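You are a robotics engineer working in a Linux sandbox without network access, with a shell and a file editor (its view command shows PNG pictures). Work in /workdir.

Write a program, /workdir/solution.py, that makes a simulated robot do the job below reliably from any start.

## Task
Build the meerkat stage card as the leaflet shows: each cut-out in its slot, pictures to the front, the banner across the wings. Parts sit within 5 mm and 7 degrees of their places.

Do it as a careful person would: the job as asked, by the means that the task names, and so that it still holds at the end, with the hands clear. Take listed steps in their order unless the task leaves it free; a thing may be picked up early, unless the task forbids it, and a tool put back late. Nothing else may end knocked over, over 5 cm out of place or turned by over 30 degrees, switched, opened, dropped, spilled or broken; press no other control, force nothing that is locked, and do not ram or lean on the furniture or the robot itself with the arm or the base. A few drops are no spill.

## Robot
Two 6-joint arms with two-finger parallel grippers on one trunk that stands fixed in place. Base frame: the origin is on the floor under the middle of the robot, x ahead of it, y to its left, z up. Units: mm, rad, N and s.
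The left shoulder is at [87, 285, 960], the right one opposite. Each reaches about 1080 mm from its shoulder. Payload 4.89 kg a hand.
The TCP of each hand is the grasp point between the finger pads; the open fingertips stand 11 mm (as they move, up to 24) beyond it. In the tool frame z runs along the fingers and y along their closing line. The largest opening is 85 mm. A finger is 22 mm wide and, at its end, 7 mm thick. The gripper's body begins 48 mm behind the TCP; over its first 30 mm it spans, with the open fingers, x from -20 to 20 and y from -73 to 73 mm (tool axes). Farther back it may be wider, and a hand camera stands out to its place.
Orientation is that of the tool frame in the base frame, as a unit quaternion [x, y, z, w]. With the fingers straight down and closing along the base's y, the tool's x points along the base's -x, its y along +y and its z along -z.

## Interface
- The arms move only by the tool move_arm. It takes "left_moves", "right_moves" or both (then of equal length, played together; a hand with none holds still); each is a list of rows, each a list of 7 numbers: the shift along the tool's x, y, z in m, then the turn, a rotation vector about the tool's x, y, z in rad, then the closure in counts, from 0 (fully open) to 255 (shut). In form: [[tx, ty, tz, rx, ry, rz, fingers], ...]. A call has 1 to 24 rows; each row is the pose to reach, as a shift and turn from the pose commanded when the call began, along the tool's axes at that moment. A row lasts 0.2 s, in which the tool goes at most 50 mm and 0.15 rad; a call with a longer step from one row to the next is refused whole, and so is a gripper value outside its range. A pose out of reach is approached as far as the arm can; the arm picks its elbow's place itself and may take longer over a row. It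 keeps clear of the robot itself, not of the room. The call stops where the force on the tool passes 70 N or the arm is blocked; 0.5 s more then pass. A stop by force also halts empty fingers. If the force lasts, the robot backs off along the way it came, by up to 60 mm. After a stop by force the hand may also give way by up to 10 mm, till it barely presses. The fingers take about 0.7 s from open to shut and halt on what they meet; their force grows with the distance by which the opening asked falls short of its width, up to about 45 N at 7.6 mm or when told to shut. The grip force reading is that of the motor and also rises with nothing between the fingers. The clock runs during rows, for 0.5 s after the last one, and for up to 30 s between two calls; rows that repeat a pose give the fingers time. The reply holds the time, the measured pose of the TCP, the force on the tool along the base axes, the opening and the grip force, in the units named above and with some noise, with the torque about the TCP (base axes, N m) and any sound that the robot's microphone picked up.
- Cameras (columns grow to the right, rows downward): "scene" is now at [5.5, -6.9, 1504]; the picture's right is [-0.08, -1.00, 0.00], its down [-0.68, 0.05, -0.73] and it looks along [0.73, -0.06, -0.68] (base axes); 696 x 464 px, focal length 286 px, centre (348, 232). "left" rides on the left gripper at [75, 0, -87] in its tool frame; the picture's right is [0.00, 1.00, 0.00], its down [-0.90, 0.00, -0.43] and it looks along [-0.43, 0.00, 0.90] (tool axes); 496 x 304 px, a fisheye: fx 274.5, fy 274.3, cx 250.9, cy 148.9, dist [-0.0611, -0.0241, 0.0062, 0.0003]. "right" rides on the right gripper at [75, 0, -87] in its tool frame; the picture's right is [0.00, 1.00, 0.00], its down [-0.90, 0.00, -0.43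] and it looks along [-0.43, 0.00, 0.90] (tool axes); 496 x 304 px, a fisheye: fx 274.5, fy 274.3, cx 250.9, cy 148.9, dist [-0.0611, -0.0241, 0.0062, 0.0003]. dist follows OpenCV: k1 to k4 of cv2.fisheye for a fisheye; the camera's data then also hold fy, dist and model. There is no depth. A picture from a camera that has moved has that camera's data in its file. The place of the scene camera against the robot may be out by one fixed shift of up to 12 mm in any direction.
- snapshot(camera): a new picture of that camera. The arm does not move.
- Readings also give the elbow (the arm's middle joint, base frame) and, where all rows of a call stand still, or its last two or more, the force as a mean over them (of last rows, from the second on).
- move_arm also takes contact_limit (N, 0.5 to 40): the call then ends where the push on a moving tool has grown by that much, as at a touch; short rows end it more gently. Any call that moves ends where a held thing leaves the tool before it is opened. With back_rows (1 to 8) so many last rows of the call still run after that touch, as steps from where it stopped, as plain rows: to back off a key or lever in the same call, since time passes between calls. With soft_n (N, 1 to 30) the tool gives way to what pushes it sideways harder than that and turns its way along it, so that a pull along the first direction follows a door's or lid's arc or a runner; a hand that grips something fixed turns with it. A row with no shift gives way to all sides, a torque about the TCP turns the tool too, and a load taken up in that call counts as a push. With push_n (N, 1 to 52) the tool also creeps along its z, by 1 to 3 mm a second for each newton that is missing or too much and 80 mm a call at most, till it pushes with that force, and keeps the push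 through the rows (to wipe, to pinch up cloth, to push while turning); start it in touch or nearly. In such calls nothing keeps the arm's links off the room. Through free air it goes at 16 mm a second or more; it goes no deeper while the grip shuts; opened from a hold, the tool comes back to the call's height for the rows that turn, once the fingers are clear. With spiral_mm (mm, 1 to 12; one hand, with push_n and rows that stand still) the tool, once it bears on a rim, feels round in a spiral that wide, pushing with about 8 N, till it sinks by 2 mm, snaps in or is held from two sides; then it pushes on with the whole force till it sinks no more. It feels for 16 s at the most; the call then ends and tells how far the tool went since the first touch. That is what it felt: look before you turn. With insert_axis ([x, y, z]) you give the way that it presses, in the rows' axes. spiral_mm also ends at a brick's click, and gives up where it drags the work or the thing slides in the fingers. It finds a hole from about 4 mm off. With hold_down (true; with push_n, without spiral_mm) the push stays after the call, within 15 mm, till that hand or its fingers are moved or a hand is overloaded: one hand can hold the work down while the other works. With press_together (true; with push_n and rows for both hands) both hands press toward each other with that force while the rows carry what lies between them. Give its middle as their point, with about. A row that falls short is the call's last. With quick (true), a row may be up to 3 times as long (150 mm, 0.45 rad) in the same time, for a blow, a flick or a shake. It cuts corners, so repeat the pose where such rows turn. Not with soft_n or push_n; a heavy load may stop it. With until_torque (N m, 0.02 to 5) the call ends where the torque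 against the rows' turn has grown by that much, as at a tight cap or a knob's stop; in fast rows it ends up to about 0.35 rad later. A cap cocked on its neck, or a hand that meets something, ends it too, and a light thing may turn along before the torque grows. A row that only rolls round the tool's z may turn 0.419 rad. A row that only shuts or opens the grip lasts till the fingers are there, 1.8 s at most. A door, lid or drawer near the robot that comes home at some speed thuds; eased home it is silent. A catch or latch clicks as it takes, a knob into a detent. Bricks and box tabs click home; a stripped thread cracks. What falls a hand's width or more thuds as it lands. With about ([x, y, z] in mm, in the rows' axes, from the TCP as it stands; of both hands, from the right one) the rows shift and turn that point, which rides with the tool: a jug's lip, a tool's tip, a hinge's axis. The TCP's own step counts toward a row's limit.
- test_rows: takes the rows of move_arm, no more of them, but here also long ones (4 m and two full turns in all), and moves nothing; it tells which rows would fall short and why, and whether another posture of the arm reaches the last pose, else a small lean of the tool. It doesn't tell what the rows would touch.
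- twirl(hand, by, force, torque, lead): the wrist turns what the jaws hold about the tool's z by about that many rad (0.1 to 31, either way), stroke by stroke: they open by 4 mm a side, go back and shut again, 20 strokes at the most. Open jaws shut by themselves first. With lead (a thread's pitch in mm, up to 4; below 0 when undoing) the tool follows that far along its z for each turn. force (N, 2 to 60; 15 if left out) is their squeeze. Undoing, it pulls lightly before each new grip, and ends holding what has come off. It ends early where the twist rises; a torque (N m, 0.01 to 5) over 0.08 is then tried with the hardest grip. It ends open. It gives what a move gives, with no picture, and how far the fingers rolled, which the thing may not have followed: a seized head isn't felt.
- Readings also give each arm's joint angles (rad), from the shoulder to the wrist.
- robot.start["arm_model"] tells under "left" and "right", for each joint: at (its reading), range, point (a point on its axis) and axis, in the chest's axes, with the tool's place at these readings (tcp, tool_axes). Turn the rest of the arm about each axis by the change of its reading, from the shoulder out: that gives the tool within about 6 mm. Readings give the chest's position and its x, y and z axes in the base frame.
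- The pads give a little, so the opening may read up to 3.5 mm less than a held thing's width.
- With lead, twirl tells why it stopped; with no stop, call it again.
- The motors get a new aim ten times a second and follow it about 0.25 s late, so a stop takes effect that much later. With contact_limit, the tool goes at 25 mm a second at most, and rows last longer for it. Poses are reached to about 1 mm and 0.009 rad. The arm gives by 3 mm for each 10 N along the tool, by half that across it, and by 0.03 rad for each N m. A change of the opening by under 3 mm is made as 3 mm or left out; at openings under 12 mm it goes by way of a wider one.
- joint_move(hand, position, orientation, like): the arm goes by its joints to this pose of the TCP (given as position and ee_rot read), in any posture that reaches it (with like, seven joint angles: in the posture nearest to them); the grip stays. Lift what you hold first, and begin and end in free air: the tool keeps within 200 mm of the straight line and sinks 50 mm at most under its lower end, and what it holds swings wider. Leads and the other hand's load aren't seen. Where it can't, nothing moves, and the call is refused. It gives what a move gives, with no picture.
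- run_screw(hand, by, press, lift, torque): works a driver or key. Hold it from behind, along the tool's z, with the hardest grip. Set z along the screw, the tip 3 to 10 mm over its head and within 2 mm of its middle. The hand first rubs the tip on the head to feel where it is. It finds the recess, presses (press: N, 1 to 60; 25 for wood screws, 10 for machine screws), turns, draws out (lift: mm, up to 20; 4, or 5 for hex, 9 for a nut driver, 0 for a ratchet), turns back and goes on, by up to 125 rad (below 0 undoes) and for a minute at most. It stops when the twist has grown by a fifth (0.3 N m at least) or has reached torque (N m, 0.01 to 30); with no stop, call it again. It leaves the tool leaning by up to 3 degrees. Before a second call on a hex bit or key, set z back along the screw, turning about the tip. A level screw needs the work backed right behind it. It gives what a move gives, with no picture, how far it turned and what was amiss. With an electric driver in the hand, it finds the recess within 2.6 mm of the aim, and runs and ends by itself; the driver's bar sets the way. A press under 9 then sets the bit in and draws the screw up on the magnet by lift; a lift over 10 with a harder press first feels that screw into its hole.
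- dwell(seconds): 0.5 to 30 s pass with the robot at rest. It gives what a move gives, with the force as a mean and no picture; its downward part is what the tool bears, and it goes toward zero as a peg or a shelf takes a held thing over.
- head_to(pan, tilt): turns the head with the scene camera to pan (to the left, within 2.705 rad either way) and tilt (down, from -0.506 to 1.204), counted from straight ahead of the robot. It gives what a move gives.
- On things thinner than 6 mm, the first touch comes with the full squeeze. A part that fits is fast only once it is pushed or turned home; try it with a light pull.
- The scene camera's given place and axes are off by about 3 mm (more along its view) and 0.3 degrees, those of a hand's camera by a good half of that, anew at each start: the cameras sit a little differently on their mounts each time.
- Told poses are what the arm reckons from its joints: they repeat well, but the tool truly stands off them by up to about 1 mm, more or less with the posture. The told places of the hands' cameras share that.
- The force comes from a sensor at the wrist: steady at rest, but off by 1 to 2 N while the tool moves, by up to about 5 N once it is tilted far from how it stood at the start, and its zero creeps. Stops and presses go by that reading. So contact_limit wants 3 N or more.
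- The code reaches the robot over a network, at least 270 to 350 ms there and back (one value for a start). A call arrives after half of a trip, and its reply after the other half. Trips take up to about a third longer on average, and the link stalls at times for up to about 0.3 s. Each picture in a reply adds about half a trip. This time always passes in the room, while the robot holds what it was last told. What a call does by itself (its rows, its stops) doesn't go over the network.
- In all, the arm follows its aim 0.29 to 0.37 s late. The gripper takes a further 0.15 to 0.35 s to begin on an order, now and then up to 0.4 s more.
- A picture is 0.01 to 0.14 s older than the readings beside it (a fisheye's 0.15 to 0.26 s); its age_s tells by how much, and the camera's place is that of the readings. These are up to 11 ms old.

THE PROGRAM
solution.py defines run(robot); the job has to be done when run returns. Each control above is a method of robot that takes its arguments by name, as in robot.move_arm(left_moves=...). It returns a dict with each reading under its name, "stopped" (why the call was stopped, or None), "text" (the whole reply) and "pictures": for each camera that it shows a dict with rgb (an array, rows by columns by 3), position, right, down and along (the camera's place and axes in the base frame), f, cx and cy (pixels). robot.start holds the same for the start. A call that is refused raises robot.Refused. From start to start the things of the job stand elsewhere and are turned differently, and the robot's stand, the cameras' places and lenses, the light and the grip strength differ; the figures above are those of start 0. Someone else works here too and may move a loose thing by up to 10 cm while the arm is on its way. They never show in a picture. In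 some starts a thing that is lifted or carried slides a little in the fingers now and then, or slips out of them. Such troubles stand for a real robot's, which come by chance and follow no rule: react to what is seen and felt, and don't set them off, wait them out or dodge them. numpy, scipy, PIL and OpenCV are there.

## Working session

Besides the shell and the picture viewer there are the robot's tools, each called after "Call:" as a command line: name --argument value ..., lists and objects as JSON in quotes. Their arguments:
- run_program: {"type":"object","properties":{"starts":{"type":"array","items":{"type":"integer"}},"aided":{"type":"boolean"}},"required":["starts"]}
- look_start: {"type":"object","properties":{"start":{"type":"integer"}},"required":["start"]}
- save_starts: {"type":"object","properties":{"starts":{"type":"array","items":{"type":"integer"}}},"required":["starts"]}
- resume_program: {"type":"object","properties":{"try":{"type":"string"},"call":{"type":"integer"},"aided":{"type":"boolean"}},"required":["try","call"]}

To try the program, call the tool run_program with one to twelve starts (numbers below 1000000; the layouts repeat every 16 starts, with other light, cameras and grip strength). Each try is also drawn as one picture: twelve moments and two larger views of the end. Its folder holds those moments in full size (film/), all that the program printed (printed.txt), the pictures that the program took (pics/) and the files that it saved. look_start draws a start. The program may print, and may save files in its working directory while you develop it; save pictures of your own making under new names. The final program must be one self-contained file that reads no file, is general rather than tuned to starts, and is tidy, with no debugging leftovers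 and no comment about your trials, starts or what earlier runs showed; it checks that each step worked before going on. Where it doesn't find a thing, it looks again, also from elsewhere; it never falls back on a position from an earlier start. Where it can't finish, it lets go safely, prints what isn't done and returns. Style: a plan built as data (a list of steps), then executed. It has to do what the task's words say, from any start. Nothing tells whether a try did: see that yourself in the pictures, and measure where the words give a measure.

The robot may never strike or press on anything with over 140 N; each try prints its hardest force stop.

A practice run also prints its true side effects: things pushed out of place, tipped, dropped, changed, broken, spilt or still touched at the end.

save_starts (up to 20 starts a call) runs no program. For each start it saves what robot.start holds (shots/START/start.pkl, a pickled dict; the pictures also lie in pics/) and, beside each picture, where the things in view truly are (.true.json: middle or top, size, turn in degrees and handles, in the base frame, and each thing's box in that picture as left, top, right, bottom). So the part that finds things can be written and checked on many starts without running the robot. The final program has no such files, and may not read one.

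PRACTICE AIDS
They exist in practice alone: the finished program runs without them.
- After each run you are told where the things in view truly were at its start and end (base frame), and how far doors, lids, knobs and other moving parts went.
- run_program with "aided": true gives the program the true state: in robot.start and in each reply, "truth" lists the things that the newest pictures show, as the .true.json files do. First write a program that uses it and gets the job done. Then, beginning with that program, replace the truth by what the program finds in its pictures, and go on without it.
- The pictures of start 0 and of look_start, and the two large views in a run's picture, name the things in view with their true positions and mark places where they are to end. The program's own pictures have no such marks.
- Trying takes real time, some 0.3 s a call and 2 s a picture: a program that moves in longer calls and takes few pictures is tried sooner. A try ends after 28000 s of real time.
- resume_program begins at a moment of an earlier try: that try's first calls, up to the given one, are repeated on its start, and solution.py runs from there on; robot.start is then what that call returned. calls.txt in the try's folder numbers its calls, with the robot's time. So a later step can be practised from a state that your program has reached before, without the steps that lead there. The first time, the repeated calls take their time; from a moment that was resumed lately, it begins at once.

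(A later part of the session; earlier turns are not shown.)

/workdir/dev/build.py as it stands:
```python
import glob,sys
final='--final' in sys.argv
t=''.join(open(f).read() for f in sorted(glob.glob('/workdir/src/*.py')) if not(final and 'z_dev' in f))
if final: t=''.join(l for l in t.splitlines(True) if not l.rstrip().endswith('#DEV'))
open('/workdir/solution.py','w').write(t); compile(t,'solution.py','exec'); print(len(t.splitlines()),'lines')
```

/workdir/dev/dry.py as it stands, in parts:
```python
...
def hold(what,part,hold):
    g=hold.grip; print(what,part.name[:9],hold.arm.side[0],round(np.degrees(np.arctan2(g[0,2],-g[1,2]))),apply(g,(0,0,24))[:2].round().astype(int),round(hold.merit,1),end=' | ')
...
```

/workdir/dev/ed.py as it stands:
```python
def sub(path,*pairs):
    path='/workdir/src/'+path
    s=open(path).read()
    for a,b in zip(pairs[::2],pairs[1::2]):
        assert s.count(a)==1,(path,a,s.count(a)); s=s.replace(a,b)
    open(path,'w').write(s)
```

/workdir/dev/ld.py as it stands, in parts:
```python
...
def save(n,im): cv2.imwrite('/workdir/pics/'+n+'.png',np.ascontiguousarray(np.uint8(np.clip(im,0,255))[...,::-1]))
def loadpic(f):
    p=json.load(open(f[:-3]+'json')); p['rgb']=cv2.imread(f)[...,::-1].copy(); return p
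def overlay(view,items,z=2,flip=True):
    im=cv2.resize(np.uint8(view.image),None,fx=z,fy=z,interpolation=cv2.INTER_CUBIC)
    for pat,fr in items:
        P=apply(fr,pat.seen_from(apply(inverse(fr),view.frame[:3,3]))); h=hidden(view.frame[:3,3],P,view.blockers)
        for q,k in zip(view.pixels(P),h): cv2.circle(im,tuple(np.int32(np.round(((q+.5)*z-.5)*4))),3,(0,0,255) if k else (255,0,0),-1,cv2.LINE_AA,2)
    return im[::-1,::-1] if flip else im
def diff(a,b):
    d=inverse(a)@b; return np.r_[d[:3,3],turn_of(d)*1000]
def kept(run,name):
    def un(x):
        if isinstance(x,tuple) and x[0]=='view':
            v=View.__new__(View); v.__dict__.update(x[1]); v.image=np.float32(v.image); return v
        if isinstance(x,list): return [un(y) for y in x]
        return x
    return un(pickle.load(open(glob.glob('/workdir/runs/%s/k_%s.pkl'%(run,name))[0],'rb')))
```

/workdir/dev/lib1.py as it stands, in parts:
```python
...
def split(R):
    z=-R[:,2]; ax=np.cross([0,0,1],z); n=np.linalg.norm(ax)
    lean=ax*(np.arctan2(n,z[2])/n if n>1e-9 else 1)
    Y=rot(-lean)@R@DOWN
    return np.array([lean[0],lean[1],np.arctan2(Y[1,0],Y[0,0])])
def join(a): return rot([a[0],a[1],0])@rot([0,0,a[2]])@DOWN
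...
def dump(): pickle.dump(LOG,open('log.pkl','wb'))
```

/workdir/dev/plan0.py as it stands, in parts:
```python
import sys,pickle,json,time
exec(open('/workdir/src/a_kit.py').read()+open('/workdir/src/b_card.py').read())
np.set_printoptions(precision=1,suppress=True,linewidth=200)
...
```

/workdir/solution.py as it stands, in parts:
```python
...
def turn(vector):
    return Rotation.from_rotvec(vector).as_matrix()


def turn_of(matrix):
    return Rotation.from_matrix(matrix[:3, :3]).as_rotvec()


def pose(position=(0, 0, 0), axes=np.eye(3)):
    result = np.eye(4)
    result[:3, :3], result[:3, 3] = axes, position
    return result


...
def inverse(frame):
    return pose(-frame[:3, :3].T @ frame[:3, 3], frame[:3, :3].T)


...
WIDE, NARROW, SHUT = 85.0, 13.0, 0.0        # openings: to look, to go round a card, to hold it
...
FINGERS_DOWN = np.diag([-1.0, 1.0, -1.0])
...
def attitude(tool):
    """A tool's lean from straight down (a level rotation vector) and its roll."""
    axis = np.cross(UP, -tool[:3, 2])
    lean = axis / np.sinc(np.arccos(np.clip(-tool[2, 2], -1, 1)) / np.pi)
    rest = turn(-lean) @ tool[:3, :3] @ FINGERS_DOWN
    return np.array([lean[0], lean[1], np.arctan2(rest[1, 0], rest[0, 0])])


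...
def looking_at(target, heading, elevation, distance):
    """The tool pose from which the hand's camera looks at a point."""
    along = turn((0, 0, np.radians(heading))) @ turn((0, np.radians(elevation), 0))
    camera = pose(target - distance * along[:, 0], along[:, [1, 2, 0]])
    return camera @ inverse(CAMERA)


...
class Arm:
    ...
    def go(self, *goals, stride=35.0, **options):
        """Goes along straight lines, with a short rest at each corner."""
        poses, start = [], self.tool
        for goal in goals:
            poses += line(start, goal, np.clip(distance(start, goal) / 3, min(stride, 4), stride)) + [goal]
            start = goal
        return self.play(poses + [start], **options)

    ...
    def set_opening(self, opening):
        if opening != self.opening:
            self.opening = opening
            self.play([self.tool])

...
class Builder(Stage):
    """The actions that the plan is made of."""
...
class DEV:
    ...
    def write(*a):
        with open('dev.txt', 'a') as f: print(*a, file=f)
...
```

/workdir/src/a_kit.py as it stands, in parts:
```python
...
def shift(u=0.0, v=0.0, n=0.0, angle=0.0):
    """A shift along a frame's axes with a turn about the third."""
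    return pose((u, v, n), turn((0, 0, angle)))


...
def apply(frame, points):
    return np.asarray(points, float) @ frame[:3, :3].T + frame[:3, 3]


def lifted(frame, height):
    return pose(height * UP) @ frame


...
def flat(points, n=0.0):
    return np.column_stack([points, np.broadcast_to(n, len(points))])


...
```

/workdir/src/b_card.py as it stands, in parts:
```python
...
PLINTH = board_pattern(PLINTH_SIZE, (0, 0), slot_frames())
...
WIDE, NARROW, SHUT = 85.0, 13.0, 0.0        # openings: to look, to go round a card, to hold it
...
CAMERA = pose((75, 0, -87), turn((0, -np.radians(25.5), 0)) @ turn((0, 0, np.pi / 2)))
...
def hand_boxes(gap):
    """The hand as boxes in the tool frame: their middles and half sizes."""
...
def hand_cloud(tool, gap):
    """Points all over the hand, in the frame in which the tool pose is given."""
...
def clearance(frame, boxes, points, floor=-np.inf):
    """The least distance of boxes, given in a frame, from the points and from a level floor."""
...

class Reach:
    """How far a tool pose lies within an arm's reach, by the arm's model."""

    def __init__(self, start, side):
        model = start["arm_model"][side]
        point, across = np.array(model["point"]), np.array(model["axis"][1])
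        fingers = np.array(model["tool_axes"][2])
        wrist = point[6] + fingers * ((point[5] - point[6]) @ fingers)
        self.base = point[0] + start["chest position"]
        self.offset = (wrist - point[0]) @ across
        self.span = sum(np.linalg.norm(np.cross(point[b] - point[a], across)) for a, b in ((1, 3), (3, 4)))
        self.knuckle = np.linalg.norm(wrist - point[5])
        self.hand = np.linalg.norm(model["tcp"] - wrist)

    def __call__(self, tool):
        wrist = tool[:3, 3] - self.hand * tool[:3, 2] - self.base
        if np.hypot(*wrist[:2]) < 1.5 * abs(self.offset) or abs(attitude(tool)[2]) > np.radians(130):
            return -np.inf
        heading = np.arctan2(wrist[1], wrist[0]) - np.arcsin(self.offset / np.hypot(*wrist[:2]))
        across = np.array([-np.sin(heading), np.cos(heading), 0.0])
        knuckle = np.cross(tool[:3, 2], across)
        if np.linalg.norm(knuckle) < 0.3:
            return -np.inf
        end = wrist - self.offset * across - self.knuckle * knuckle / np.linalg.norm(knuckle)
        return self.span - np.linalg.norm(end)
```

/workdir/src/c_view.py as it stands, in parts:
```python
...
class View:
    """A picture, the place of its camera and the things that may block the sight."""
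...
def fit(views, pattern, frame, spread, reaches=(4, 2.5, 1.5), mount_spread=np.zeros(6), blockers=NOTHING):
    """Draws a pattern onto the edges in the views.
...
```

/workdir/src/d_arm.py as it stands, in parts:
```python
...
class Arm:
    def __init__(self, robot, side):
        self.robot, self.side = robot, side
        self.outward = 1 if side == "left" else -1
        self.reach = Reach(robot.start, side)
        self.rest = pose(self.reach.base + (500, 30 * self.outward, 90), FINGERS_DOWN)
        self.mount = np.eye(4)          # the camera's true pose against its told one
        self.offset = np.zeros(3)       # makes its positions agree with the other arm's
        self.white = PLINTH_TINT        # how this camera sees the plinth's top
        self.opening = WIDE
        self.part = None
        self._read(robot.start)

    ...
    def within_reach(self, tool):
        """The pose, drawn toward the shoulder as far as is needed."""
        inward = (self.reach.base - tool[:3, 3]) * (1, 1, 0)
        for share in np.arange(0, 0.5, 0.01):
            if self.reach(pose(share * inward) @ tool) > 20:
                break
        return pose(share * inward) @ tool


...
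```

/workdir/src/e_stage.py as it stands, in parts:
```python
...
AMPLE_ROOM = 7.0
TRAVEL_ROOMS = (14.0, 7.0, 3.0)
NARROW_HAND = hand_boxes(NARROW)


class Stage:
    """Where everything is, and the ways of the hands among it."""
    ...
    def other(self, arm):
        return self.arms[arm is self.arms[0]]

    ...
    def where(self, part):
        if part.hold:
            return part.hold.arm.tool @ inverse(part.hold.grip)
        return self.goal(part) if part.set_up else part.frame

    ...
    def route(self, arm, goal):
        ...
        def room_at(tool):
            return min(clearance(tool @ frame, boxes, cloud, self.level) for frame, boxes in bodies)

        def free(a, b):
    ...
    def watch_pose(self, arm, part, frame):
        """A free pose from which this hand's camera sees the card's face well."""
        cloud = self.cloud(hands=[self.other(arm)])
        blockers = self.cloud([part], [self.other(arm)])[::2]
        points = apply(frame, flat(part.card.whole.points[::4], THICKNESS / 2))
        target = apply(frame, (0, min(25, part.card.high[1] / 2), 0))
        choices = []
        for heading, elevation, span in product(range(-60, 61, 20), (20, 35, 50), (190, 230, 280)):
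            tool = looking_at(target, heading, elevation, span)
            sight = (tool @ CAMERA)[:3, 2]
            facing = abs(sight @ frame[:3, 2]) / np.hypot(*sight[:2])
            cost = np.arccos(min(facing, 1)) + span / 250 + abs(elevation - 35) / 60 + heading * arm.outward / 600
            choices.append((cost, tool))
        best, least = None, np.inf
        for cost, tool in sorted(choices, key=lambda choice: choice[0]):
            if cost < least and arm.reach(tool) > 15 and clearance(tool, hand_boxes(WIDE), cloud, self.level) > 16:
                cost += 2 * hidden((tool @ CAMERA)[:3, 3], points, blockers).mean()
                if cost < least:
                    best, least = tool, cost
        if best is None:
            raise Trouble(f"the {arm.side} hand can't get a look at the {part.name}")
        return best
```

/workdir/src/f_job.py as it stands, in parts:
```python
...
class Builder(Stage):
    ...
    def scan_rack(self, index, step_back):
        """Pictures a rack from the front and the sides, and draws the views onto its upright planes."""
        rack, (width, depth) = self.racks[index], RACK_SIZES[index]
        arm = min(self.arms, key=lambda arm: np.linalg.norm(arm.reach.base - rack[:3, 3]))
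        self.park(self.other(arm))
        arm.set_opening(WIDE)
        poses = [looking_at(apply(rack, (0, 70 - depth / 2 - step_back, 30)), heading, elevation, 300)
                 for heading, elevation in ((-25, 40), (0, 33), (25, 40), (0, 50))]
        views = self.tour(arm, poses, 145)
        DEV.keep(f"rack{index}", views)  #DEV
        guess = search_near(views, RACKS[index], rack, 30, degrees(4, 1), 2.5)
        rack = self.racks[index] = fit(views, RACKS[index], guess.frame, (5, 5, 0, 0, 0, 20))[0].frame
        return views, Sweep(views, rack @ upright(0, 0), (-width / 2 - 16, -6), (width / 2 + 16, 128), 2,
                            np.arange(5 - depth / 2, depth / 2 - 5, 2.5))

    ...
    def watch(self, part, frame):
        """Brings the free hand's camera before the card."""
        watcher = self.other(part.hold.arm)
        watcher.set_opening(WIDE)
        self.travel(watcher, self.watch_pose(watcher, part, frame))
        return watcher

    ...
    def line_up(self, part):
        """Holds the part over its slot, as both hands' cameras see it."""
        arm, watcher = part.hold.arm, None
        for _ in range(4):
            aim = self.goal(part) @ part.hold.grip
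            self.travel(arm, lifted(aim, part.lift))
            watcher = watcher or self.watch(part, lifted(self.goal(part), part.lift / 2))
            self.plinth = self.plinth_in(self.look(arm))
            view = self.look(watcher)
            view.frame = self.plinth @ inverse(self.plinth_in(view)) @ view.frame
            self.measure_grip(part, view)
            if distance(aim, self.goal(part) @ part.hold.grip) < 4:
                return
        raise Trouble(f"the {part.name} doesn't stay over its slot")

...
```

```bash
cd /workdir && ls runs/012_start0 | head -50; tail -12 runs/012_start0/calls.txt | cut -c1-300; ls runs/012_start0/pics | tail; cat runs/012_start0/pics/$(ls runs/012_start0/pics | grep json | grep -v true | tail -1); python3 -c "
import pickle,json
s=pickle.load(open('shots/0/start.pkl','rb')); print(json.dumps(s['arm_model']['left']))"
```

```text
calls.txt
dev.txt
film
film.png
k_061_sky.pkl
k_070_sky.pkl
k_079_sun.pkl
k_088_sun.pkl
k_100_high_dune.pkl
k_105_high_dune.pkl
k_115_low_dune.pkl
k_124_low_dune.pkl
k_135_termite_mound.pkl
k_142_termite_mound.pkl
k_153_tree.pkl
k_160_tree.pkl
k_170_trotting_meerkat.pkl
k_177_trotting_meerkat.pkl
k_188_meerkat_pup.pkl
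k_193_meerkat_pup.pkl
k_calleft.pkl
k_calright.pkl
k_rack0.pkl
k_rack1.pkl
pics
printed.txt
solution.py
188 448.4 s move_arm
189 452.7 s move_arm
190 453.1 s snapshot
191 453.7 s snapshot
192 455.4 s move_arm
193 457.1 s move_arm
194 458.8 s move_arm
195 459.2 s snapshot
196 459.8 s snapshot
197 461.3 s move_arm
198 465.7 s move_arm
199 470.5 s move_arm
219_left.json
219_left.png
230_left.json
230_left.png
231_right.json
231_right.png
236_left.json
236_left.png
237_right.json
237_right.png
{"position": [599.1, -47.8, 926.9], "right": [0.0005, 1.0, 0.0018], "down": [0.5731, -0.0017, 0.8195], "along": [0.8195, 0.0006, -0.5731], "f": 274.5, "cx": 250.9, "cy": 148.9, "fy": 274.3, "dist": [-0.0611, -0.0241, 0.0062, 0.0003], "model": "fisheye", "age_s": 0.214}{"at": [-0.19583, 0.21904, 0.0, 1.49348, 1.71252, 1.57062, -0.19565], "range": [[-2.96706, 2.96706], [-1.65806, 1.95477], [0.0, 0.0], [0.03491, 2.86234], [-1.15192, 4.76475], [-2.96706, 2.96706], [-3.05433, 3.05433]], "point": [[60.0, 420.0, 0.0], [86.9, 284.6, 0.0], [86.9, 284.6, 0.0], [152.0, 431.1, 414.8], [532.6, 506.6, 359.5], [557.3, 382.0, 359.5], [655.4, 401.5, 259.5]], "axis": [[0.0, 0.0, -1.0], [-0.1946, 0.9809, 0.0], [0.0, 0.0, 0.0], [-0.1946, 0.9809, 0.0], [0.1946, -0.9809, 0.0], [0.9809, 0.1946, 0.0], [-0.0001, 0.0002, 1.0]], "slides": [false, false, false, false, false, false, false], "tcp": [655.4, 401.4, 117.4], "tool_axes": [[-1.0, -0.0002, -0.0001], [-0.0002, 1.0, -0.0002], [0.0001, -0.0002, -1.0]]}
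```

```bash
cd /workdir && cat > dev/mk.py <<'E'
# build solution.py with a custom run() appended
import sys,glob
t=''.join(open(f).read() for f in sorted(glob.glob('/workdir/src/*.py')))+'\n\n'+open(sys.argv[1]).read()
open('/workdir/solution.py','w').write(t); compile(t,'solution.py','exec')
E
cat > dev/x_guard.py <<'E'
def run(robot):
    b=Builder(robot); L,R=b.arms; rng=np.random.default_rng(1); out=[]
    R.go(R.rest); L.go(L.rest); L.set_opening(NARROW)
    for k in range(14):
        lean=np.radians(rng.uniform(-50,60)); roll=rng.choice([-1,1])*np.pi/2 if k%4 else 0
        tool=pose((rng.uniform(720,860),rng.uniform(-80,80),rng.uniform(930,960)),turn((-lean,0,0))@turn((0,0,roll))@FINGERS_DOWN)
        if L.reach(tool)<20: continue
        try: L.go(tool)
        except Trouble as e: print(e); continue
        for j in range(14):
            goal=looking_at(tool[:3,3]+(0,0,-20),rng.uniform(-60,90),rng.uniform(10,60),rng.uniform(60,130))
            if R.reach(goal)<20: continue
            a,c=attitude(R.tool),attitude(goal); poses=[]
            for s in np.r_[np.linspace(0.1,0.5,4),np.linspace(0.52,1,20)]:
                x,y,r=a+min(1,2*s)*(c-a); poses.append(pose(R.tool[:3,3]+s*(goal[:3,3]-R.tool[:3,3]),turn((x,y,0))@turn((0,0,r))@FINGERS_DOWN))
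            steps=[inverse(R.tool)@g for g in poses]
            rep=robot.test_rows(right_moves=[np.hstack([s[:3,3]/1000,turn_of(s),0]).tolist() for s in steps])
            out.append((L.tool,poses,rep['text']))
    L.go(L.rest)
    pickle.dump(out,open('guard.pkl','wb'))
E
python3 dev/mk.py dev/x_guard.py
```

```text
(no output)
```

Call:
run_program --starts '[0]' --aided true

```text
start 0: the program ran to its end; ended at 73 s after 89 calls; force stops 0; side effects: none; picture: runs/013_start0/film.png
truly, at the start (base frame, mm): sky panel middle [915.0, 275.0, 807.0], turned -90.0 degrees; sun cut-out middle [860.0, 235.0, 800.0], turned -90.0 degrees; high dune cut-out middle [805.0, -335.0, 777.0], turned -90.0 degrees; low dune cut-out middle [750.0, 230.0, 772.0], turned -90.0 degrees; tree cut-out middle [860.0, -240.0, 793.0], turned -90.0 degrees; termite mound cut-out middle [805.0, 275.0, 781.0], turned -90.0 degrees; trotting meerkat cut-out middle [750.0, 330.0, 777.0], turned -90.0 degrees; standing meerkat cut-out middle [805.0, 337.0, 790.0], turned -90.0 degrees; meerkat pup cut-out middle [695.0, 213.0, 771.0], turned -90.0 degrees; grass cut-out middle [695.0, 335.0, 762.0], turned -90.0 degrees; grass cut-out middle [805.0, -225.0, 762.0], turned -90.0 degrees; boulder cut-out middle [695.0, 275.0, 762.0], turned -90.0 degrees; aloe cut-out middle [805.0, 213.0, 768.0], turned -90.0 degrees; purple wing middle [860.0, 335.0, 811.0], turned -90.0 degrees; purple wing middle [860.0, -350.0, 811.0], turned -90.0 degrees; greeting banner middle [750.0, -295.0, 763.0], turned -90.0 degrees
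truly, at the end (base frame, mm): sky panel middle [915.0, 275.0, 807.0], turned -90.0 degrees; sun cut-out middle [860.0, 235.0, 800.0], turned -90.0 degrees; high dune cut-out middle [805.0, -335.0, 777.0], turned -90.0 degrees; low dune cut-out middle [750.0, 230.0, 772.0], turned -90.0 degrees; tree cut-out middle [860.0, -240.0, 793.0], turned -90.0 degrees; termite mound cut-out middle [805.0, 275.0, 781.0], turned -90.0 degrees; trotting meerkat cut-out middle [750.0, 330.0, 777.0], turned -90.0 degrees; standing meerkat cut-out middle [805.0, 337.0, 790.0], turned -90.0 degrees; meerkat pup cut-out middle [695.0, 213.0, 771.0], turned -90.0 degrees; grass cut-out middle [695.0, 335.0, 762.0], turned -90.0 degrees; grass cut-out middle [805.0, -225.0, 762.0], turned -90.0 degrees; boulder cut-out middle [695.0, 275.0, 762.0], turned -90.0 degrees; aloe cut-out middle [805.0, 213.0, 768.0], turned -90.0 degrees; purple wing middle [860.0, 335.0, 811.0], turned -90.0 degrees; purple wing middle [860.0, -350.0, 811.0], turned -90.0 degrees; greeting banner middle [750.0, -295.0, 763.0], turned -90.0 degrees
```

```bash
cd /workdir && python3 - <<'E'
exec(open('dev/ed.py').read())
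sub('b_card.py', '''class Reach:
    """How far a tool pose lies within an arm's reach, by the arm's model."""
''','''class Linkage:
    """Where an arm's joints are for a tool pose, by the arm's model."""
''','''        self.span = sum(np.linalg.norm(np.cross(point[b] - point[a], across)) for a, b in ((1, 3), (3, 4)))
''','''        self.upper, self.fore = (np.linalg.norm(np.cross(point[b] - point[a], across)) for a, b in ((1, 3), (3, 4)))
        self.inset = (wrist - point[4]) @ across
''')
s=open('src/b_card.py').read()
i=s.index('    def __call__(self, tool):')
s=s[:i]+'''    def _wrist(self, tool):
        """The wrist's two crossings of axes, from the shoulder, and the elbow's axis; None near a singularity."""
        wrist = tool[:3, 3] - self.hand * tool[:3, 2] - self.base
        if np.hypot(*wrist[:2]) < 1.5 * abs(self.offset) or abs(attitude(tool)[2]) > np.radians(130):
            return None
        heading = np.arctan2(wrist[1], wrist[0]) - np.arcsin(self.offset / np.hypot(*wrist[:2]))
        across = np.array([-np.sin(heading), np.cos(heading), 0.0])
        knuckle = np.cross(tool[:3, 2], across)
        if np.linalg.norm(knuckle) < 0.3:
            return None
        return wrist, wrist - self.knuckle * knuckle / np.linalg.norm(knuckle), across

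    def reach(self, tool):
        """How far the pose lies within the arm's reach."""
        if self._wrist(tool) is None:
            return -np.inf
        _, knuckle, across = self._wrist(tool)
        return self.upper + self.fore - np.linalg.norm(knuckle - self.offset * across)

    def spine(self, tool):
        """Points along the middle of the arm, from the hand's root to the elbow."""
        if self._wrist(tool) is None:
            return apply(tool, [(0, 0, -self.hand)])
        wrist, knuckle, across = self._wrist(tool)
        end = knuckle - self.offset * across
        span = np.linalg.norm(end)
        rise = np.arccos(np.clip((span ** 2 + self.upper ** 2 - self.fore ** 2) / (2 * span * self.upper), -1, 1))
        elbow = turn(-rise * across) @ end * self.upper / span + (self.offset - self.inset) * across
        joints = [wrist + 100 * tool[:3, 2], wrist, knuckle, knuckle - self.inset * across, elbow]
        return self.base + np.vstack([np.linspace(a, b, 9) for a, b in zip(joints, joints[1:])])
'''
open('src/b_card.py','w').write(s)
sub('d_arm.py','''        self.reach = Reach(robot.start, side)
        self.rest = pose(self.reach.base + (500, 30 * self.outward, 90), FINGERS_DOWN)
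''','''        self.links = Linkage(robot.start, side)
        self.reach, self.base = self.links.reach, self.links.base
        self.rest = pose(self.base + (500, 30 * self.outward, 90), FINGERS_DOWN)
''','self.reach.base - tool','self.base - tool')
s=open('src/f_job.py').read().replace('arm.reach.base','arm.base'); open('src/f_job.py','w').write(s)
E
python3 - <<'E'
exec(open('/workdir/dev/ld.py').read())
import re
class R: start=pickle.load(open('/workdir/shots/0/start.pkl','rb'))
L,Rt=Stage(R).arms
print(L.links.spine(L.tool)[::9], R.start['left_elbow'], L.links.spine(L.tool)[-1], Rt.links.spine(Rt.tool)[-1],R.start['right_elbow'])
out=pickle.load(open('/workdir/runs/013_start0/guard.pkl','rb'))
print(out[0][2][:600])
res=[]
for lt,poses,text in out:
    m=re.search(r'[rR]ows? (\d+)[^;]*?other arm',text)
    if not m: continue
    k=int(m.group(1))-1
    row=[]
    for p in (poses[k-1],poses[k]):
        D=np.linalg.norm(L.links.spine(lt)[:,None]-Rt.links.spine(p)[None],axis=2)
        i,j=np.unravel_index(D.argmin(),D.shape)
        row+= [D.min(),i,j,clearance(p,hand_boxes(WIDE),hand_cloud(lt,13))]
    res.append([k]+row)
res=np.array(res); print(res[np.argsort(-res[:,5])].round().astype(int))
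E
```

```text
[[ 655.5   401.4  1219.51]
 [ 655.5   401.4  1319.51]
 [ 557.4   381.92 1319.51]
 [ 532.68  506.46 1319.51]] [152.1, 430.9, 1375.1] [ 152.08  430.9  1374.8 ] [ 147.81 -378.15 1373.79] [148.0, -378.0, 1374.0]
every row is in reach
[[ 23  96  17   7   0  96  17   7   0]
 [ 20  96  17   6   0  93  17   6   0]
 [ 18 104  17   8   0  93  16   8   0]
 [ 18  96  17   8   0  87  17   8   0]
 [ 17  97  17   8   0  86  17   8   0]
 [ 22  92   0   0   0  86   0   0   0]
 [ 17  90  17   6   0  84  17   6   0]
 [  6  94  17   8   8  83  17   8   1]
 [ 21  90   0   0   0  83   0   0   0]
 [ 17  94  15   8   0  82  14   8   0]
 [ 12  91  11   4   0  78  11   4   0]
 [ 17  92  17   8   0  78  17   8   0]
 [ 12  90  10   5   0  77  10   5   0]
 [ 12  89  10   6   0  76  10   6   0]
 [ 20  89   0   1   0  76   0   1   0]
 [ 20  89   0   2   0  75   0   2   0]
 [ 14  87  12   3   0  75  12   4   0]
 [ 21  85   0   0   0  74   0   0   0]
 [ 22  85   0   0   0  74   0   0   0]
 [ 10  85  17   7   0  74  17   7   0]
 [ 13  86  11   5   0  73  11   6   0]
 [ 11  83  17   8   0  73  17   8   0]
 [ 16  85   2   0   0  73   2   0   0]
 [ 22  83   0   3   0  72   0   3   0]
 [ 17  84   2   0   0  72   1   0   0]
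 [ 14  84  14   7   0  72  15   8   0]
 [ 15  83  17   8   0  72  17   8   0]
 [ 15  82   2   0   0  70   2   0   0]
 [ 13  80  17   8   0  70  17   8   0]
 [ 11  82  12   8   0  70  12   8   0]
 [ 22  80   0   0   0  69   0   0   0]
 [ 15  81   8   5   0  68  10   6   0]
 [ 21  75   0   0   0  67   0   0   0]
 [ 21  74   1   0   0  67   1   0   0]
 [ 21  78   1   0   0  66   0   0   0]
 [ 13  79  12   6   0  66  12   6   0]
 [ 21  77   0   0   0  65   0   0   0]
 [ 21  76   0   2   0  65   0   2   0]
 [ 22  75   0   1   0  64   0   1   0]
 [ 20  77   0   0   0  62   0   0   0]
 [ 22  72   0   1   0  61   0   1   0]
 [ 21  71   0   0   0  60   0   0   0]
 [ 20  69   0   0   0  60   0   0   0]
 [ 23  70   0   0   0  59   0   0   0]
 [ 23  70   0   1   0  59   0   1   0]
 [ 21  71   0   0   0  57   0   1   0]
 [ 23  68   0   0   0  56   0   0   0]
 [ 20  65   0   0   0  54   0   0   0]
 [ 21  66   0   0   0  53   0   1   0]
 [ 22  65   0   0   0  51   0   0   0]
 [ 23  57   0   0   0  44   0   0   0]]
```

```bash
cd /workdir && python3 - <<'E'
exec(open('/workdir/dev/ld.py').read())
class R: start=pickle.load(open('/workdir/shots/0/start.pkl','rb'))
L,Rt=Stage(R).arms
for run in ('012_start0','012_start9'):
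    fl=sorted(glob.glob(f'runs/{run}/pics/*_left.json'))[-1]; fr=sorted(glob.glob(f'runs/{run}/pics/*_right.json'))[-1]
    lt,rt=[View(loadpic(f[:-4]+'png')).frame@inverse(CAMERA) for f in (fl,fr)]
    D=np.linalg.norm(L.links.spine(lt)[:,None]-Rt.links.spine(rt)[None],axis=2)
    print(lt[:3,3],rt[:3,3],D.min(),np.unravel_index(D.argmin(),D.shape),clearance(rt,hand_boxes(WIDE),hand_cloud(lt,3)))
E
```

```text
[788.08 -41.89 824.23] [707.24 -47.78 888.17] 90.82093041037874 (np.int64(17), np.int64(1)) 16.66719619379631
[836.26   1.46 865.64] [756.58   2.71 892.96] 99.69916888161232 (np.int64(17), np.int64(4)) 24.840622111461016
```

```bash
cd /workdir && python3 - <<'E'
exec(open('dev/ed.py').read())
sub('e_stage.py','''TRAVEL_ROOMS = (14.0, 7.0, 3.0)
''','''TRAVEL_ROOMS = (14.0, 7.0, 3.0)
ARM_GIRTH = 106.0       # the middles of the two arms stay this far apart
''','''    # Ways

''','''    # Ways

    def elbow_room(self, arm, tool, other_tool):
        spines = arm.links.spine(tool), self.other(arm).links.spine(other_tool)
        return np.linalg.norm(spines[0][:, None] - spines[1], axis=2).min() - ARM_GIRTH

''','''            return min(clearance(tool @ frame, boxes, cloud, self.level) for frame, boxes in bodies)
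''','''            return min([clearance(tool @ frame, boxes, cloud, self.level) for frame, boxes in bodies]
                       + [self.elbow_room(arm, tool, self.other(arm).tool)])
''','''        cloud = self.cloud(hands=[self.other(arm)])
        blockers''','''        carrier = self.other(arm)
        stations = [carrier.tool, frame @ part.hold.grip]
        cloud = np.vstack([self.cloud()] + [hand_cloud(tool, NARROW) for tool in stations])
        blockers''','''        target = apply(frame, (0, min(25, part.card.high[1] / 2), 0))
''','''        target = apply(frame, (0, min(25, part.card.high[1] / 2) + part.lift / 2, 0))
''','''        points = apply(frame, flat(''','''        points = apply(self.where(part), flat(''',
'''            if cost < least and arm.reach(tool) > 15 and clearance(tool, hand_boxes(WIDE), cloud, self.level) > 16:
''','''            if (cost < least and arm.reach(tool) > 15
                    and min(self.elbow_room(arm, tool, station) for station in stations) > 16
                    and clearance(tool, hand_boxes(WIDE), cloud, self.level) > 16):
''','(190, 230, 280)','(190, 230, 280, 340)')
sub('f_job.py','self.watch(part, lifted(self.goal(part), part.lift / 2))','self.watch(part, self.goal(part))')
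E
python3 dev/dry.py "[(50,50),(0,0)]"
```

```text
# 50 50
take sky l 40 [ 1 98] -2.5 | take sun l 30 [ 8 84] -3.1 | take high dune r -40 [ 5 18] -0.6 | pass high dune l 50 [-5 37] -1.0 | (8s) take low dune r -40 [23 22] -1.4 | take termite m l 10 [-2 35] -0.4 | take tree r -30 [ 6 64] -0.3 | take trotting  l -30 [15 38] -4.4 | take meerkat p l 0 [-4 14] 0.7 | take standing  l 0 [ 1 54] 0.1 | take boulder l 0 [-6 14] -2.3 | take aloe l -20 [-4 11] -0.3 | take grass l 10 [-4 12] -1.3 | take grass r 0 [1 8] -0.0 | take wing l 0 [  1 100] 0.8 | take wing r 0 [  1 100] 0.8 | take banner r -10 [-2 12] -0.3 | 
time 22.04976511001587 2037

# 0 0
take sky l 30 [-3 96] -0.2 | take sun l 20 [-2 82] -1.2 | take high dune r -10 [-31  44] -4.6 | take low dune r -40 [15 24] -1.1 | take termite m l 0 [ 1 30] 0.1 | take tree r -10 [-2 64] 0.5 | take trotting  r -40 [12 41] -3.4 | take meerkat p l 0 [-4 14] 0.7 | take standing  l 0 [ 1 54] 0.1 | take boulder l 0 [-6 14] -2.3 | take aloe l -20 [-4 11] -0.3 | take grass l 10 [-4 12] -1.3 | take grass r 0 [1 8] -0.0 | take wing l 0 [  1 100] 0.8 | take wing r 0 [  1 100] 0.8 | take banner r 0 [-3 12] -0.1 | 
time 14.573100805282593 3943
```

```bash
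cd /workdir && python3 dev/build.py && cat > dev/res.py <<'E'
# summary of a run: python3 dev/res.py 014
import sys,glob,re
for d in sorted(glob.glob('/workdir/runs/%s_*'%sys.argv[1])):
    print('#',d.split('/')[-1])
    try: L=open(d+'/dev.txt').read().split('\n')
    except: continue
    line=''
    for l in L:
        if '== ' in l:
            m=re.search(r'\[(\d+) .*== (\w+) (.*) (left|right) lean (\S+) .*merit (\S+)',l)
            if m: line+='\n  %s %s %s %s %s m%s:'%(m[1],m[2],m[3][:9],m[4][0],m[5],m[6])
            else: line+='\n  '+l[:150]
        elif 'lowered' in l: line+=' v%.0f'%float(l.split()[-2])
        elif '] card' in l:
            m=re.search(r'(\S+) (\S+) \[([^\]]*)\]$',l); x=[float(t) for t in m[3].split()]; line+=' (%s %.1f %.1f %.0f)'%(m[2],x[0],x[1],x[5])
        elif 'TROUBLE' in l or 'again' in l or '!!' in l: line+=' **'+l[:170]
        elif ' mv ' in l and ('sound' in l or 'short' in l): line+=' <'+l[l.index('gap'):][:170]+'>'
    print(line)
E
```

```text
1212 lines
```

Call:
run_program --starts '[0,4,6,13]' --aided true

```text
start 0: the program crashed; ended at 42 s after 20 calls; force stops 0; side effects: none; picture: runs/014_start0/film.png
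truly, at the start (base frame, mm): sky panel middle [915.0, 275.0, 807.0], turned -90.0 degrees; sun cut-out middle [860.0, 235.0, 800.0], turned -90.0 degrees; high dune cut-out middle [805.0, -335.0, 777.0], turned -90.0 degrees; low dune cut-out middle [750.0, 230.0, 772.0], turned -90.0 degrees; tree cut-out middle [860.0, -240.0, 793.0], turned -90.0 degrees; termite mound cut-out middle [805.0, 275.0, 781.0], turned -90.0 degrees; trotting meerkat cut-out middle [750.0, 330.0, 777.0], turned -90.0 degrees; standing meerkat cut-out middle [805.0, 337.0, 790.0], turned -90.0 degrees; meerkat pup cut-out middle [695.0, 213.0, 771.0], turned -90.0 degrees; grass cut-out middle [695.0, 335.0, 762.0], turned -90.0 degrees; grass cut-out middle [805.0, -225.0, 762.0], turned -90.0 degrees; boulder cut-out middle [695.0, 275.0, 762.0], turned -90.0 degrees; aloe cut-out middle [805.0, 213.0, 768.0], turned -90.0 degrees; purple wing middle [860.0, 335.0, 811.0], turned -90.0 degrees; purple wing middle [860.0, -350.0, 811.0], turned -90.0 degrees; greeting banner middle [750.0, -295.0, 763.0], turned -90.0 degrees
truly, at the end (base frame, mm): sky panel middle [915.0, 275.0, 807.0], turned -90.0 degrees; sun cut-out middle [860.0, 235.0, 800.0], turned -90.0 degrees; high dune cut-out middle [805.0, -335.0, 777.0], turned -90.0 degrees; low dune cut-out middle [750.0, 230.0, 772.0], turned -90.0 degrees; tree cut-out middle [860.0, -240.0, 793.0], turned -90.0 degrees; termite mound cut-out middle [805.0, 275.0, 781.0], turned -90.0 degrees; trotting meerkat cut-out middle [750.0, 330.0, 777.0], turned -90.0 degrees; standing meerkat cut-out middle [805.0, 337.0, 790.0], turned -90.0 degrees; meerkat pup cut-out middle [695.0, 213.0, 771.0], turned -90.0 degrees;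 grass cut-out middle [695.0, 335.0, 762.0], turned -90.0 degrees; grass cut-out middle [805.0, -225.0, 762.0], turned -90.0 degrees; boulder cut-out middle [695.0, 275.0, 762.0], turned -90.0 degrees; aloe cut-out middle [805.0, 213.0, 768.0], turned -90.0 degrees; purple wing middle [860.0, 335.0, 811.0], turned -90.0 degrees; purple wing middle [860.0, -350.0, 811.0], turned -90.0 degrees; greeting banner middle [750.0, -295.0, 763.0], turned -90.0 degrees
Traceback (most recent call last):
  File "solution.py", line 1162, in run
    builder.calibrate(arm)
    ~~~~~~~~~~~~~~~~~^^^^^
  File "solution.py", line 951, in calibrate
    raise Trouble(f"the {arm.side} camera doesn't show the plinth where it was expected")
<run_path>.Trouble: the left camera doesn't show the plinth where it was expected

start 4: the program ran to its end; ended at 454 s after 177 calls; force stops 0; side effects: stage trotter is still touched; picture: runs/014_start4/film.png
truly, at the start (base frame, mm): sky panel middle [965.0, 325.0, 807.0], turned -90.0 degrees; sun cut-out middle [910.0, 285.0, 800.0], turned -90.0 degrees; high dune cut-out middle [855.0, -285.0, 777.0], turned -90.0 degrees; low dune cut-out middle [800.0, 280.0, 772.0], turned -90.0 degrees; tree cut-out middle [910.0, -190.0, 793.0], turned -90.0 degrees; termite mound cut-out middle [855.0, 325.0, 781.0], turned -90.0 degrees; trotting meerkat cut-out middle [800.0, 380.0, 777.0], turned -90.0 degrees; standing meerkat cut-out middle [855.0, 387.0, 790.0], turned -90.0 degrees; meerkat pup cut-out middle [745.0, 263.0, 771.0], turned -90.0 degrees; grass cut-out middle [745.0, 385.0, 762.0], turned -90.0 degrees; grass cut-out middle [855.0, -175.0, 762.0], turned -90.0 degrees; boulder cut-out middle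 [745.0, 325.0, 762.0], turned -90.0 degrees; aloe cut-out middle [855.0, 263.0, 768.0], turned -90.0 degrees; purple wing middle [910.0, 385.0, 811.0], turned -90.0 degrees; purple wing middle [910.0, -300.0, 811.0], turned -90.0 degrees; greeting banner middle [800.0, -245.0, 763.0], turned -90.0 degrees
truly, at the end (base frame, mm): sky panel middle [948.0, 50.0, 807.0], turned -90.0 degrees; sun cut-out middle [920.0, 3.0, 800.0], turned -90.0 degrees; high dune cut-out middle [892.0, 98.0, 777.0], turned -90.0 degrees; low dune cut-out middle [892.0, 2.0, 772.0], turned -90.0 degrees; tree cut-out middle [864.0, 107.0, 793.0], turned -90.0 degrees; termite mound cut-out middle [864.0, -18.0, 781.0], turned -90.0 degrees; trotting meerkat cut-out middle [558.0, 449.0, 1003.0], turned 0.0 degrees; standing meerkat cut-out middle [855.0, 387.0, 790.0], turned -90.0 degrees; meerkat pup cut-out middle [745.0, 263.0, 771.0], turned -90.0 degrees; grass cut-out middle [745.0, 385.0, 762.0], turned -90.0 degrees; grass cut-out middle [855.0, -175.0, 762.0], turned -90.0 degrees; boulder cut-out middle [745.0, 325.0, 762.0], turned -90.0 degrees; aloe cut-out middle [855.0, 263.0, 768.0], turned -90.0 degrees; purple wing middle [910.0, 385.0, 811.0], turned -90.0 degrees; purple wing middle [910.0, -300.0, 811.0], turned -90.0 degrees; greeting banner middle [800.0, -245.0, 763.0], turned -90.0 degrees
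trouble the right arm did not get through: it fell short
trouble the right arm did not get through: it fell short

start 6: the program crashed; ended at 75 s after 36 calls; force stops 0; side effects: none; picture: runs/014_start6/film.png
truly, at the start (base frame, mm): sky panel middle [915.0, 225.0, 807.0], turned -90.0 degrees; sun cut-out middle [860.0, 185.0, 800.0], turned -90.0 degrees; high dune cut-out middle [805.0, -385.0, 777.0], turned -90.0 degrees; low dune cut-out middle [750.0, 180.0, 772.0], turned -90.0 degrees; tree cut-out middle [860.0, -290.0, 793.0], turned -90.0 degrees; termite mound cut-out middle [805.0, 225.0, 781.0], turned -90.0 degrees; trotting meerkat cut-out middle [750.0, 280.0, 777.0], turned -90.0 degrees; standing meerkat cut-out middle [805.0, 287.0, 790.0], turned -90.0 degrees; meerkat pup cut-out middle [695.0, 163.0, 771.0], turned -90.0 degrees; grass cut-out middle [695.0, 285.0, 762.0], turned -90.0 degrees; grass cut-out middle [805.0, -275.0, 762.0], turned -90.0 degrees; boulder cut-out middle [695.0, 225.0, 762.0], turned -90.0 degrees; aloe cut-out middle [805.0, 163.0, 768.0], turned -90.0 degrees; purple wing middle [860.0, 285.0, 811.0], turned -90.0 degrees; purple wing middle [860.0, -400.0, 811.0], turned -90.0 degrees; greeting banner middle [750.0, -345.0, 763.0], turned -90.0 degrees
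truly, at the end (base frame, mm): sky panel middle [915.0, 225.0, 807.0], turned -90.0 degrees; sun cut-out middle [860.0, 185.0, 800.0], turned -90.0 degrees; high dune cut-out middle [805.0, -385.0, 777.0], turned -90.0 degrees; low dune cut-out middle [750.0, 180.0, 772.0], turned -90.0 degrees; tree cut-out middle [860.0, -290.0, 793.0], turned -90.0 degrees; termite mound cut-out middle [805.0, 225.0, 781.0], turned -90.0 degrees; trotting meerkat cut-out middle [750.0, 280.0, 777.0], turned -90.0 degrees; standing meerkat cut-out middle [805.0, 287.0, 790.0], turned -90.0 degrees; meerkat pup cut-out middle [695.0, 163.0, 771.0], turned -90.0 degrees; grass cut-out middle [695.0, 285.0, 762.0], turned -90.0 degrees; grass cut-out middle [805.0, -275.0, 762.0], turned -90.0 degrees; boulder cut-out middle [695.0, 225.0, 762.0], turned -90.0 degrees; aloe cut-out middle [805.0, 163.0, 768.0], turned -90.0 degrees; purple wing middle [860.0, 285.0, 811.0], turned -90.0 degrees; purple wing middle [860.0, -400.0, 811.0], turned -90.0 degrees; greeting banner middle [750.0, -345.0, 763.0], turned -90.0 degrees
Traceback (most recent call last):
  File "solution.py", line 1162, in run
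    builder.calibrate(arm)
    ~~~~~~~~~~~~~~~~~^^^^^
  File "solution.py", line 951, in calibrate
    raise Trouble(f"the {arm.side} camera doesn't show the plinth where it was expected")
<run_path>.Trouble: the right camera doesn't show the plinth where it was expected

start 13: the program ran to its end; ended at 522 s after 208 calls; force stops 0; side effects: stage trotter is still touched; picture: runs/014_start13/film.png
truly, at the start (base frame, mm): sky panel middle [965.0, 225.0, 807.0], turned -90.0 degrees; sun cut-out middle [910.0, 185.0, 800.0], turned -90.0 degrees; high dune cut-out middle [855.0, -385.0, 777.0], turned -90.0 degrees; low dune cut-out middle [800.0, 180.0, 772.0], turned -90.0 degrees; tree cut-out middle [910.0, -290.0, 793.0], turned -90.0 degrees; termite mound cut-out middle [855.0, 225.0, 781.0], turned -90.0 degrees; trotting meerkat cut-out middle [800.0, 280.0, 777.0], turned -90.0 degrees; standing meerkat cut-out middle [855.0, 287.0, 790.0], turned -90.0 degrees; meerkat pup cut-out middle [745.0, 163.0, 771.0], turned -90.0 degrees; grass cut-out middle [745.0, 285.0, 762.0], turned -90.0 degrees; grass cut-out middle [855.0, -275.0, 762.0], turned -90.0 degrees; boulder cut-out middle [745.0, 225.0, 762.0], turned -90.0 degrees; aloe cut-out middle [855.0, 163.0, 768.0], turned -90.0 degrees; purple wing middle [910.0, 285.0, 811.0], turned -90.0 degrees; purple wing middle [910.0, -400.0, 811.0], turned -90.0 degrees; greeting banner middle [800.0, -345.0, 763.0], turned -90.0 degrees
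truly, at the end (base frame, mm): sky panel middle [948.0, -50.0, 807.0], turned -90.0 degrees; sun cut-out middle [920.0, -97.0, 800.0], turned -90.0 degrees; high dune cut-out middle [892.0, -2.0, 777.0], turned -90.0 degrees; low dune cut-out middle [892.0, -98.0, 772.0], turned -90.0 degrees; tree cut-out middle [864.0, 8.0, 793.0], turned -90.0 degrees; termite mound cut-out middle [864.0, -118.0, 781.0], turned -90.0 degrees; trotting meerkat cut-out middle [569.0, -450.0, 1003.0], turned -1.0 degrees; standing meerkat cut-out middle [855.0, 287.0, 790.0], turned -90.0 degrees; meerkat pup cut-out middle [745.0, 163.0, 771.0], turned -90.0 degrees; grass cut-out middle [745.0, 285.0, 762.0], turned -90.0 degrees; grass cut-out middle [855.0, -275.0, 762.0], turned -90.0 degrees; boulder cut-out middle [745.0, 225.0, 762.0], turned -90.0 degrees; aloe cut-out middle [855.0, 163.0, 768.0], turned -90.0 degrees; purple wing middle [910.0, 285.0, 811.0], turned -90.0 degrees; purple wing middle [910.0, -400.0, 811.0], turned -90.0 degrees; greeting banner middle [800.0, -345.0, 763.0], turned -90.0 degrees
trouble the plinth is not in sight
trouble the plinth is not in sight
```

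```bash
cd /workdir && grep -h "calibration\|boards" runs/014*/dev.txt runs/012*/dev.txt | cut -c1-200; python3 dev/res.py 014; tail -8 runs/014_start13/dev.txt | cut -c1-200
```

```text
[2 5s] boards 1.0 [813.64  -3.75 767.99] [(np.float32(0.866186), array([782.73, 272.38, 767.99])), (np.float32(0.92452645), array([ 796.48, -299.68,  767.99]))]
[17 41s] calibration left 1.17 0.56 [-3.94  6.63 -8.66  0.23 -0.27 -0.82] [820.28   0.17 759.33] [1.91 0.14 1.7  0.35 1.89 1.98]
[2 5s] boards 1.0 [869.01 -40.28 774.27] [(np.float32(0.8802079), array([831.89, 235.58, 774.27])), (np.float32(0.9511334), array([ 854.21, -336.34,  774.27]))]
[17 40s] calibration left 1.15 0.7 [  9.27  -0.26 -16.38  -0.14   0.96  -1.72] [868.79 -49.55 757.89] [ 2.14  0.18  0.49  0.13 -0.92 -0.5 ]
[33 77s] calibration right 1.16 0.66 [ 0.77 -1.09  1.54  0.55  0.66 -2.74] [867.7  -50.32 759.43] [-0.04  2.16  0.75  0.79 -3.3  -0.01]
[2 5s] boards 1.0 [869.19  55.25 766.7 ] [(np.float32(0.776333), array([853.37, 331.26, 766.7 ])), (np.float32(0.89837694), array([ 853.  , -236.74,  766.7 ]))]
[17 40s] calibration left 1.17 0.84 [ 4.66  1.23 -8.49  0.36 -0.49  1.27] [870.42  50.59 758.22] [-0.26  2.65  0.6  -0.58  0.01  4.09]
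[33 77s] calibration right 1.17 0.74 [ 0.05  0.36  0.37 -0.24 -0.61  1.46] [870.77  50.54 758.59] [ 0.95 -0.43  0.64 -1.15 -0.38 -1.1 ]
[2 5s] boards 1.0 [822.35 -50.37 765.26] [(np.float32(0.8551427), array([790.62, 225.66, 765.26])), (np.float32(0.99079055), array([ 806.05, -346.36,  765.26]))]
[17 39s] calibration left 1.16 0.76 [-1.51 -2.36 -7.07  0.19  0.56  1.09] [819.98 -48.86 758.19] [ 2.48  1.99  3.06  0.9  -1.04 -0.33]
[33 74s] calibration right 1.0 0.55 [ 0.16  0.39  2.14  0.02  0.06 -1.18] [820.37 -49.01 760.33] [ 0.18  1.71  0.81 -0.52 -0.72 -2.64]
[2 5s] boards 1.0 [813.56  -3.67 768.08] [(np.float32(0.8552326), array([782.71, 272.46, 768.08])), (np.float32(0.9285311), array([ 796.34, -299.6 ,  768.08]))]
[17 40s] calibration left 1.16 0.66 [-3.99  6.97 -9.51  0.46  0.21  1.32] [820.55   0.29 758.57] [2.35 0.12 1.86 1.43 1.46 0.79]
[33 76s] calibration right 1.15 0.74 [0.66 0.62 1.25 0.68 0.41 2.3 ] [821.17  -0.37 759.82] [ 1.61  0.91  1.06  3.27  2.39 -0.82]
[2 5s] boards 1.0 [872.05   4.14 768.81] [(np.float32(0.83207595), array([838.81, 279.99, 768.81])), (np.float32(0.923278), array([ 857.39, -291.93,  768.81]))]
[17 40s] calibration left 1.17 0.82 [  2.67  -2.11 -11.05  -0.04   0.2   -5.74] [869.96   1.46 757.76] [ 2.98  1.89  1.17 -1.53 -1.09  1.45]
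[33 78s] calibration right 1.17 0.75 [-0.49  0.29  0.85  0.37  0.66  0.87] [870.24   1.95 758.61] [ 2.72 -0.09  0.3  -0.25 -0.31  1.11]
# 014_start0

# 014_start13

  51 take sky l 60 m-4.01: (0.93 -0.5 1.0 11) v-1 (0.85 0.6 -0.2 -1)
  66 take sun l 40 m-1.67:
  71 pass sun r -40 m-4.07: (0.84 -3.2 -2.1 -43) (0.93 0.5 -0.7 1) v13 v12 v12 v12 v12 v-1 (1.0 -0.4 -0.6 2)
  101 take high dune r -40 m-0.59:
  106 pass high dune l 50 m-1.0: (0.88 0.1 -1.0 -7) **[120 305s] plinth again 0.65 [ 0.63  0.39 -0.46 -1.32 -0.48  1.71] (0.95 -0.2 -0.3 4) v-0 (0.65 -0.2 -0.6 -12)
  126 take low dune r -40 m-1.1: (0.97 -0.2 -1.2 6) v13 v13 v13 v13 v13 v-1 (0.67 -1.0 -0.3 -0)
  152 take termite m r -50 m-2.16: (0.67 0.2 -1.4 2) v13 v13 v12 v12 v12 v-1 (0.75 0.1 -1.4 1)
  176 take tree r -10 m0.39: (0.65 -1.5 -0.6 -16) v0 (0.76 0.4 0.0 2)
  191 take trotting  r -50 m-3.68: **[200 506s] plinth again 0.44 [ 0.13  0.18 -0.03  1.12 -0.29  2.77] **[200 506s] TROUBLE the plinth is not in sight **[203 510s] plinth again 0.44 [ 0.07  0.18 -0.11  1.01 -0.35  2.44] **[203 510s] TROUBLE the plinth is not in sight
# 014_start4

  51 take sky l 40 m-2.6: (0.98 0.0 0.2 -4) v-0 (0.97 0.5 -0.4 1)
  66 take sun l 30 m-3.14: (0.98 0.8 0.2 7) v0 (0.98 -0.5 -0.1 5)
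  80 take high dune r -40 m-0.59:
  87 pass high dune l 50 m-1.0: (0.94 -0.3 0.9 3) **[102 260s] plinth again 0.66 [ 0.27  0.13  0.03 -0.41 -1.17  1.1 ] (0.99 2.0 -1.2 1) v0 (0.64 0.5 -0.1 -5)
  108 take low dune r -40 m-1.49: (0.91 0.6 1.0 -4) v15 v1 (0.81 -0.5 -0.1 -2)
  126 take termite m l 10 m-0.48: (0.96 0.4 0.6 -6) v0 (0.47 0.1 0.5 6)
  142 take tree r -30 m-0.39: (0.85 -0.5 0.2 -11) v14 v1 (0.88 0.8 0.1 2)
  161 take trotting  l -30 m-4.44: <gap 85.3   right hand out of reach, approached as far as the arm can: row 16 (row 16: the arm would meet the other arm; short by 11.0 mm and 0.017 rad)> **[170 441s] TROUBLE the right arm did not get through: it fell short <gap 85.3   right hand out of reach, approached as far as the arm can: row 1 (row 1: the arm would meet the other arm; short by 15.0 mm and 0.017 rad)> **[172 444s] TROUBLE the right arm did not get through: it fell short
# 014_start6

[200 506s] TROUBLE the plinth is not in sight
      mv r 3 [835.2 -24.8 844.2] err [ 0.4 -0.3 -0.6  1.7 -2.9  1.4] f [ 0.1 -1.1  0.1] gap 3.2  
      mv l 5 [754.8   7.6 890.6] err [ 0.3  0.7 -0.1  2.4  1.1 -1.4] f [ 0.6  1.  -0.6] gap 85.2  
[203 510s] plinth 0.44 [ 0.08  0.17 -0.46 -0.04  0.09  2.42]
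[203 510s] plinth again 0.44 [ 0.07  0.18 -0.11  1.01 -0.35  2.44]
[203 510s] TROUBLE the plinth is not in sight
      mv l 17 [ 557.   449.6 1047.6] err [-2.9 -0.5 -2.6 -6.  -2.   6. ] f [ 0.1  0.3 -0.9] gap 85.2  
      mv r 21 [ 560.1 -449.3 1052.4] err [ 0.2  0.6  2.2 -2.   2.   0. ] f [0.4 0.1 0.1] gap 3.2  
```

```bash
cd /workdir && python3 - <<'E'
exec(open('/workdir/dev/ld.py').read())
views=kept('014_start0','calleft')
P=shift(820,0,758,-np.pi/2)
plinth,_=fit(views,PLINTH,P,(5,5,5,0,0,20),(6,4))
plinth,mount=fit(views,PLINTH,plinth.frame,(5,5,5,1,1,20),(4,3,2,1.5),(1.5,1.5,2,3,3,3))
print(plinth.score)
ims=[]
for v in views:
    v.frame=v.frame@mount
    m,_=fit([v],PLINTH,plinth.frame,(5,5,1,3,3,20),(3,2,1.5)); print(m.score,diff(plinth.frame,m.frame))
    ims.append(overlay(v,[(PLINTH,plinth.frame)],2,flip=False))
save('a',np.vstack([np.hstack(ims[0:2]),np.hstack(ims[2:4]),np.hstack(ims[5:7])]))
E
```

```text
0.5528846153846154
0.7244318181818182 [ 0.65  1.32 -1.02  0.08  1.61  0.48]
0.7890173410404624 [ 0.49  1.17 -1.56  0.15  1.28  0.63]
0.7391304347826086 [ 0.63 -0.21 -1.53  0.17  0.51  0.03]
0.6410256410256411 [ 0.33 -0.31 -0.35  1.16  1.47  1.89]
0.921875 [ 0.4  -0.68 -1.29 -0.08 -0.78  0.25]
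0.6186186186186187 [ 0.63 -0.14 -0.23 -2.46  4.   -0.47]
0.756578947368421 [ 0.29  1.37 -1.44  1.85  2.98  0.14]
```

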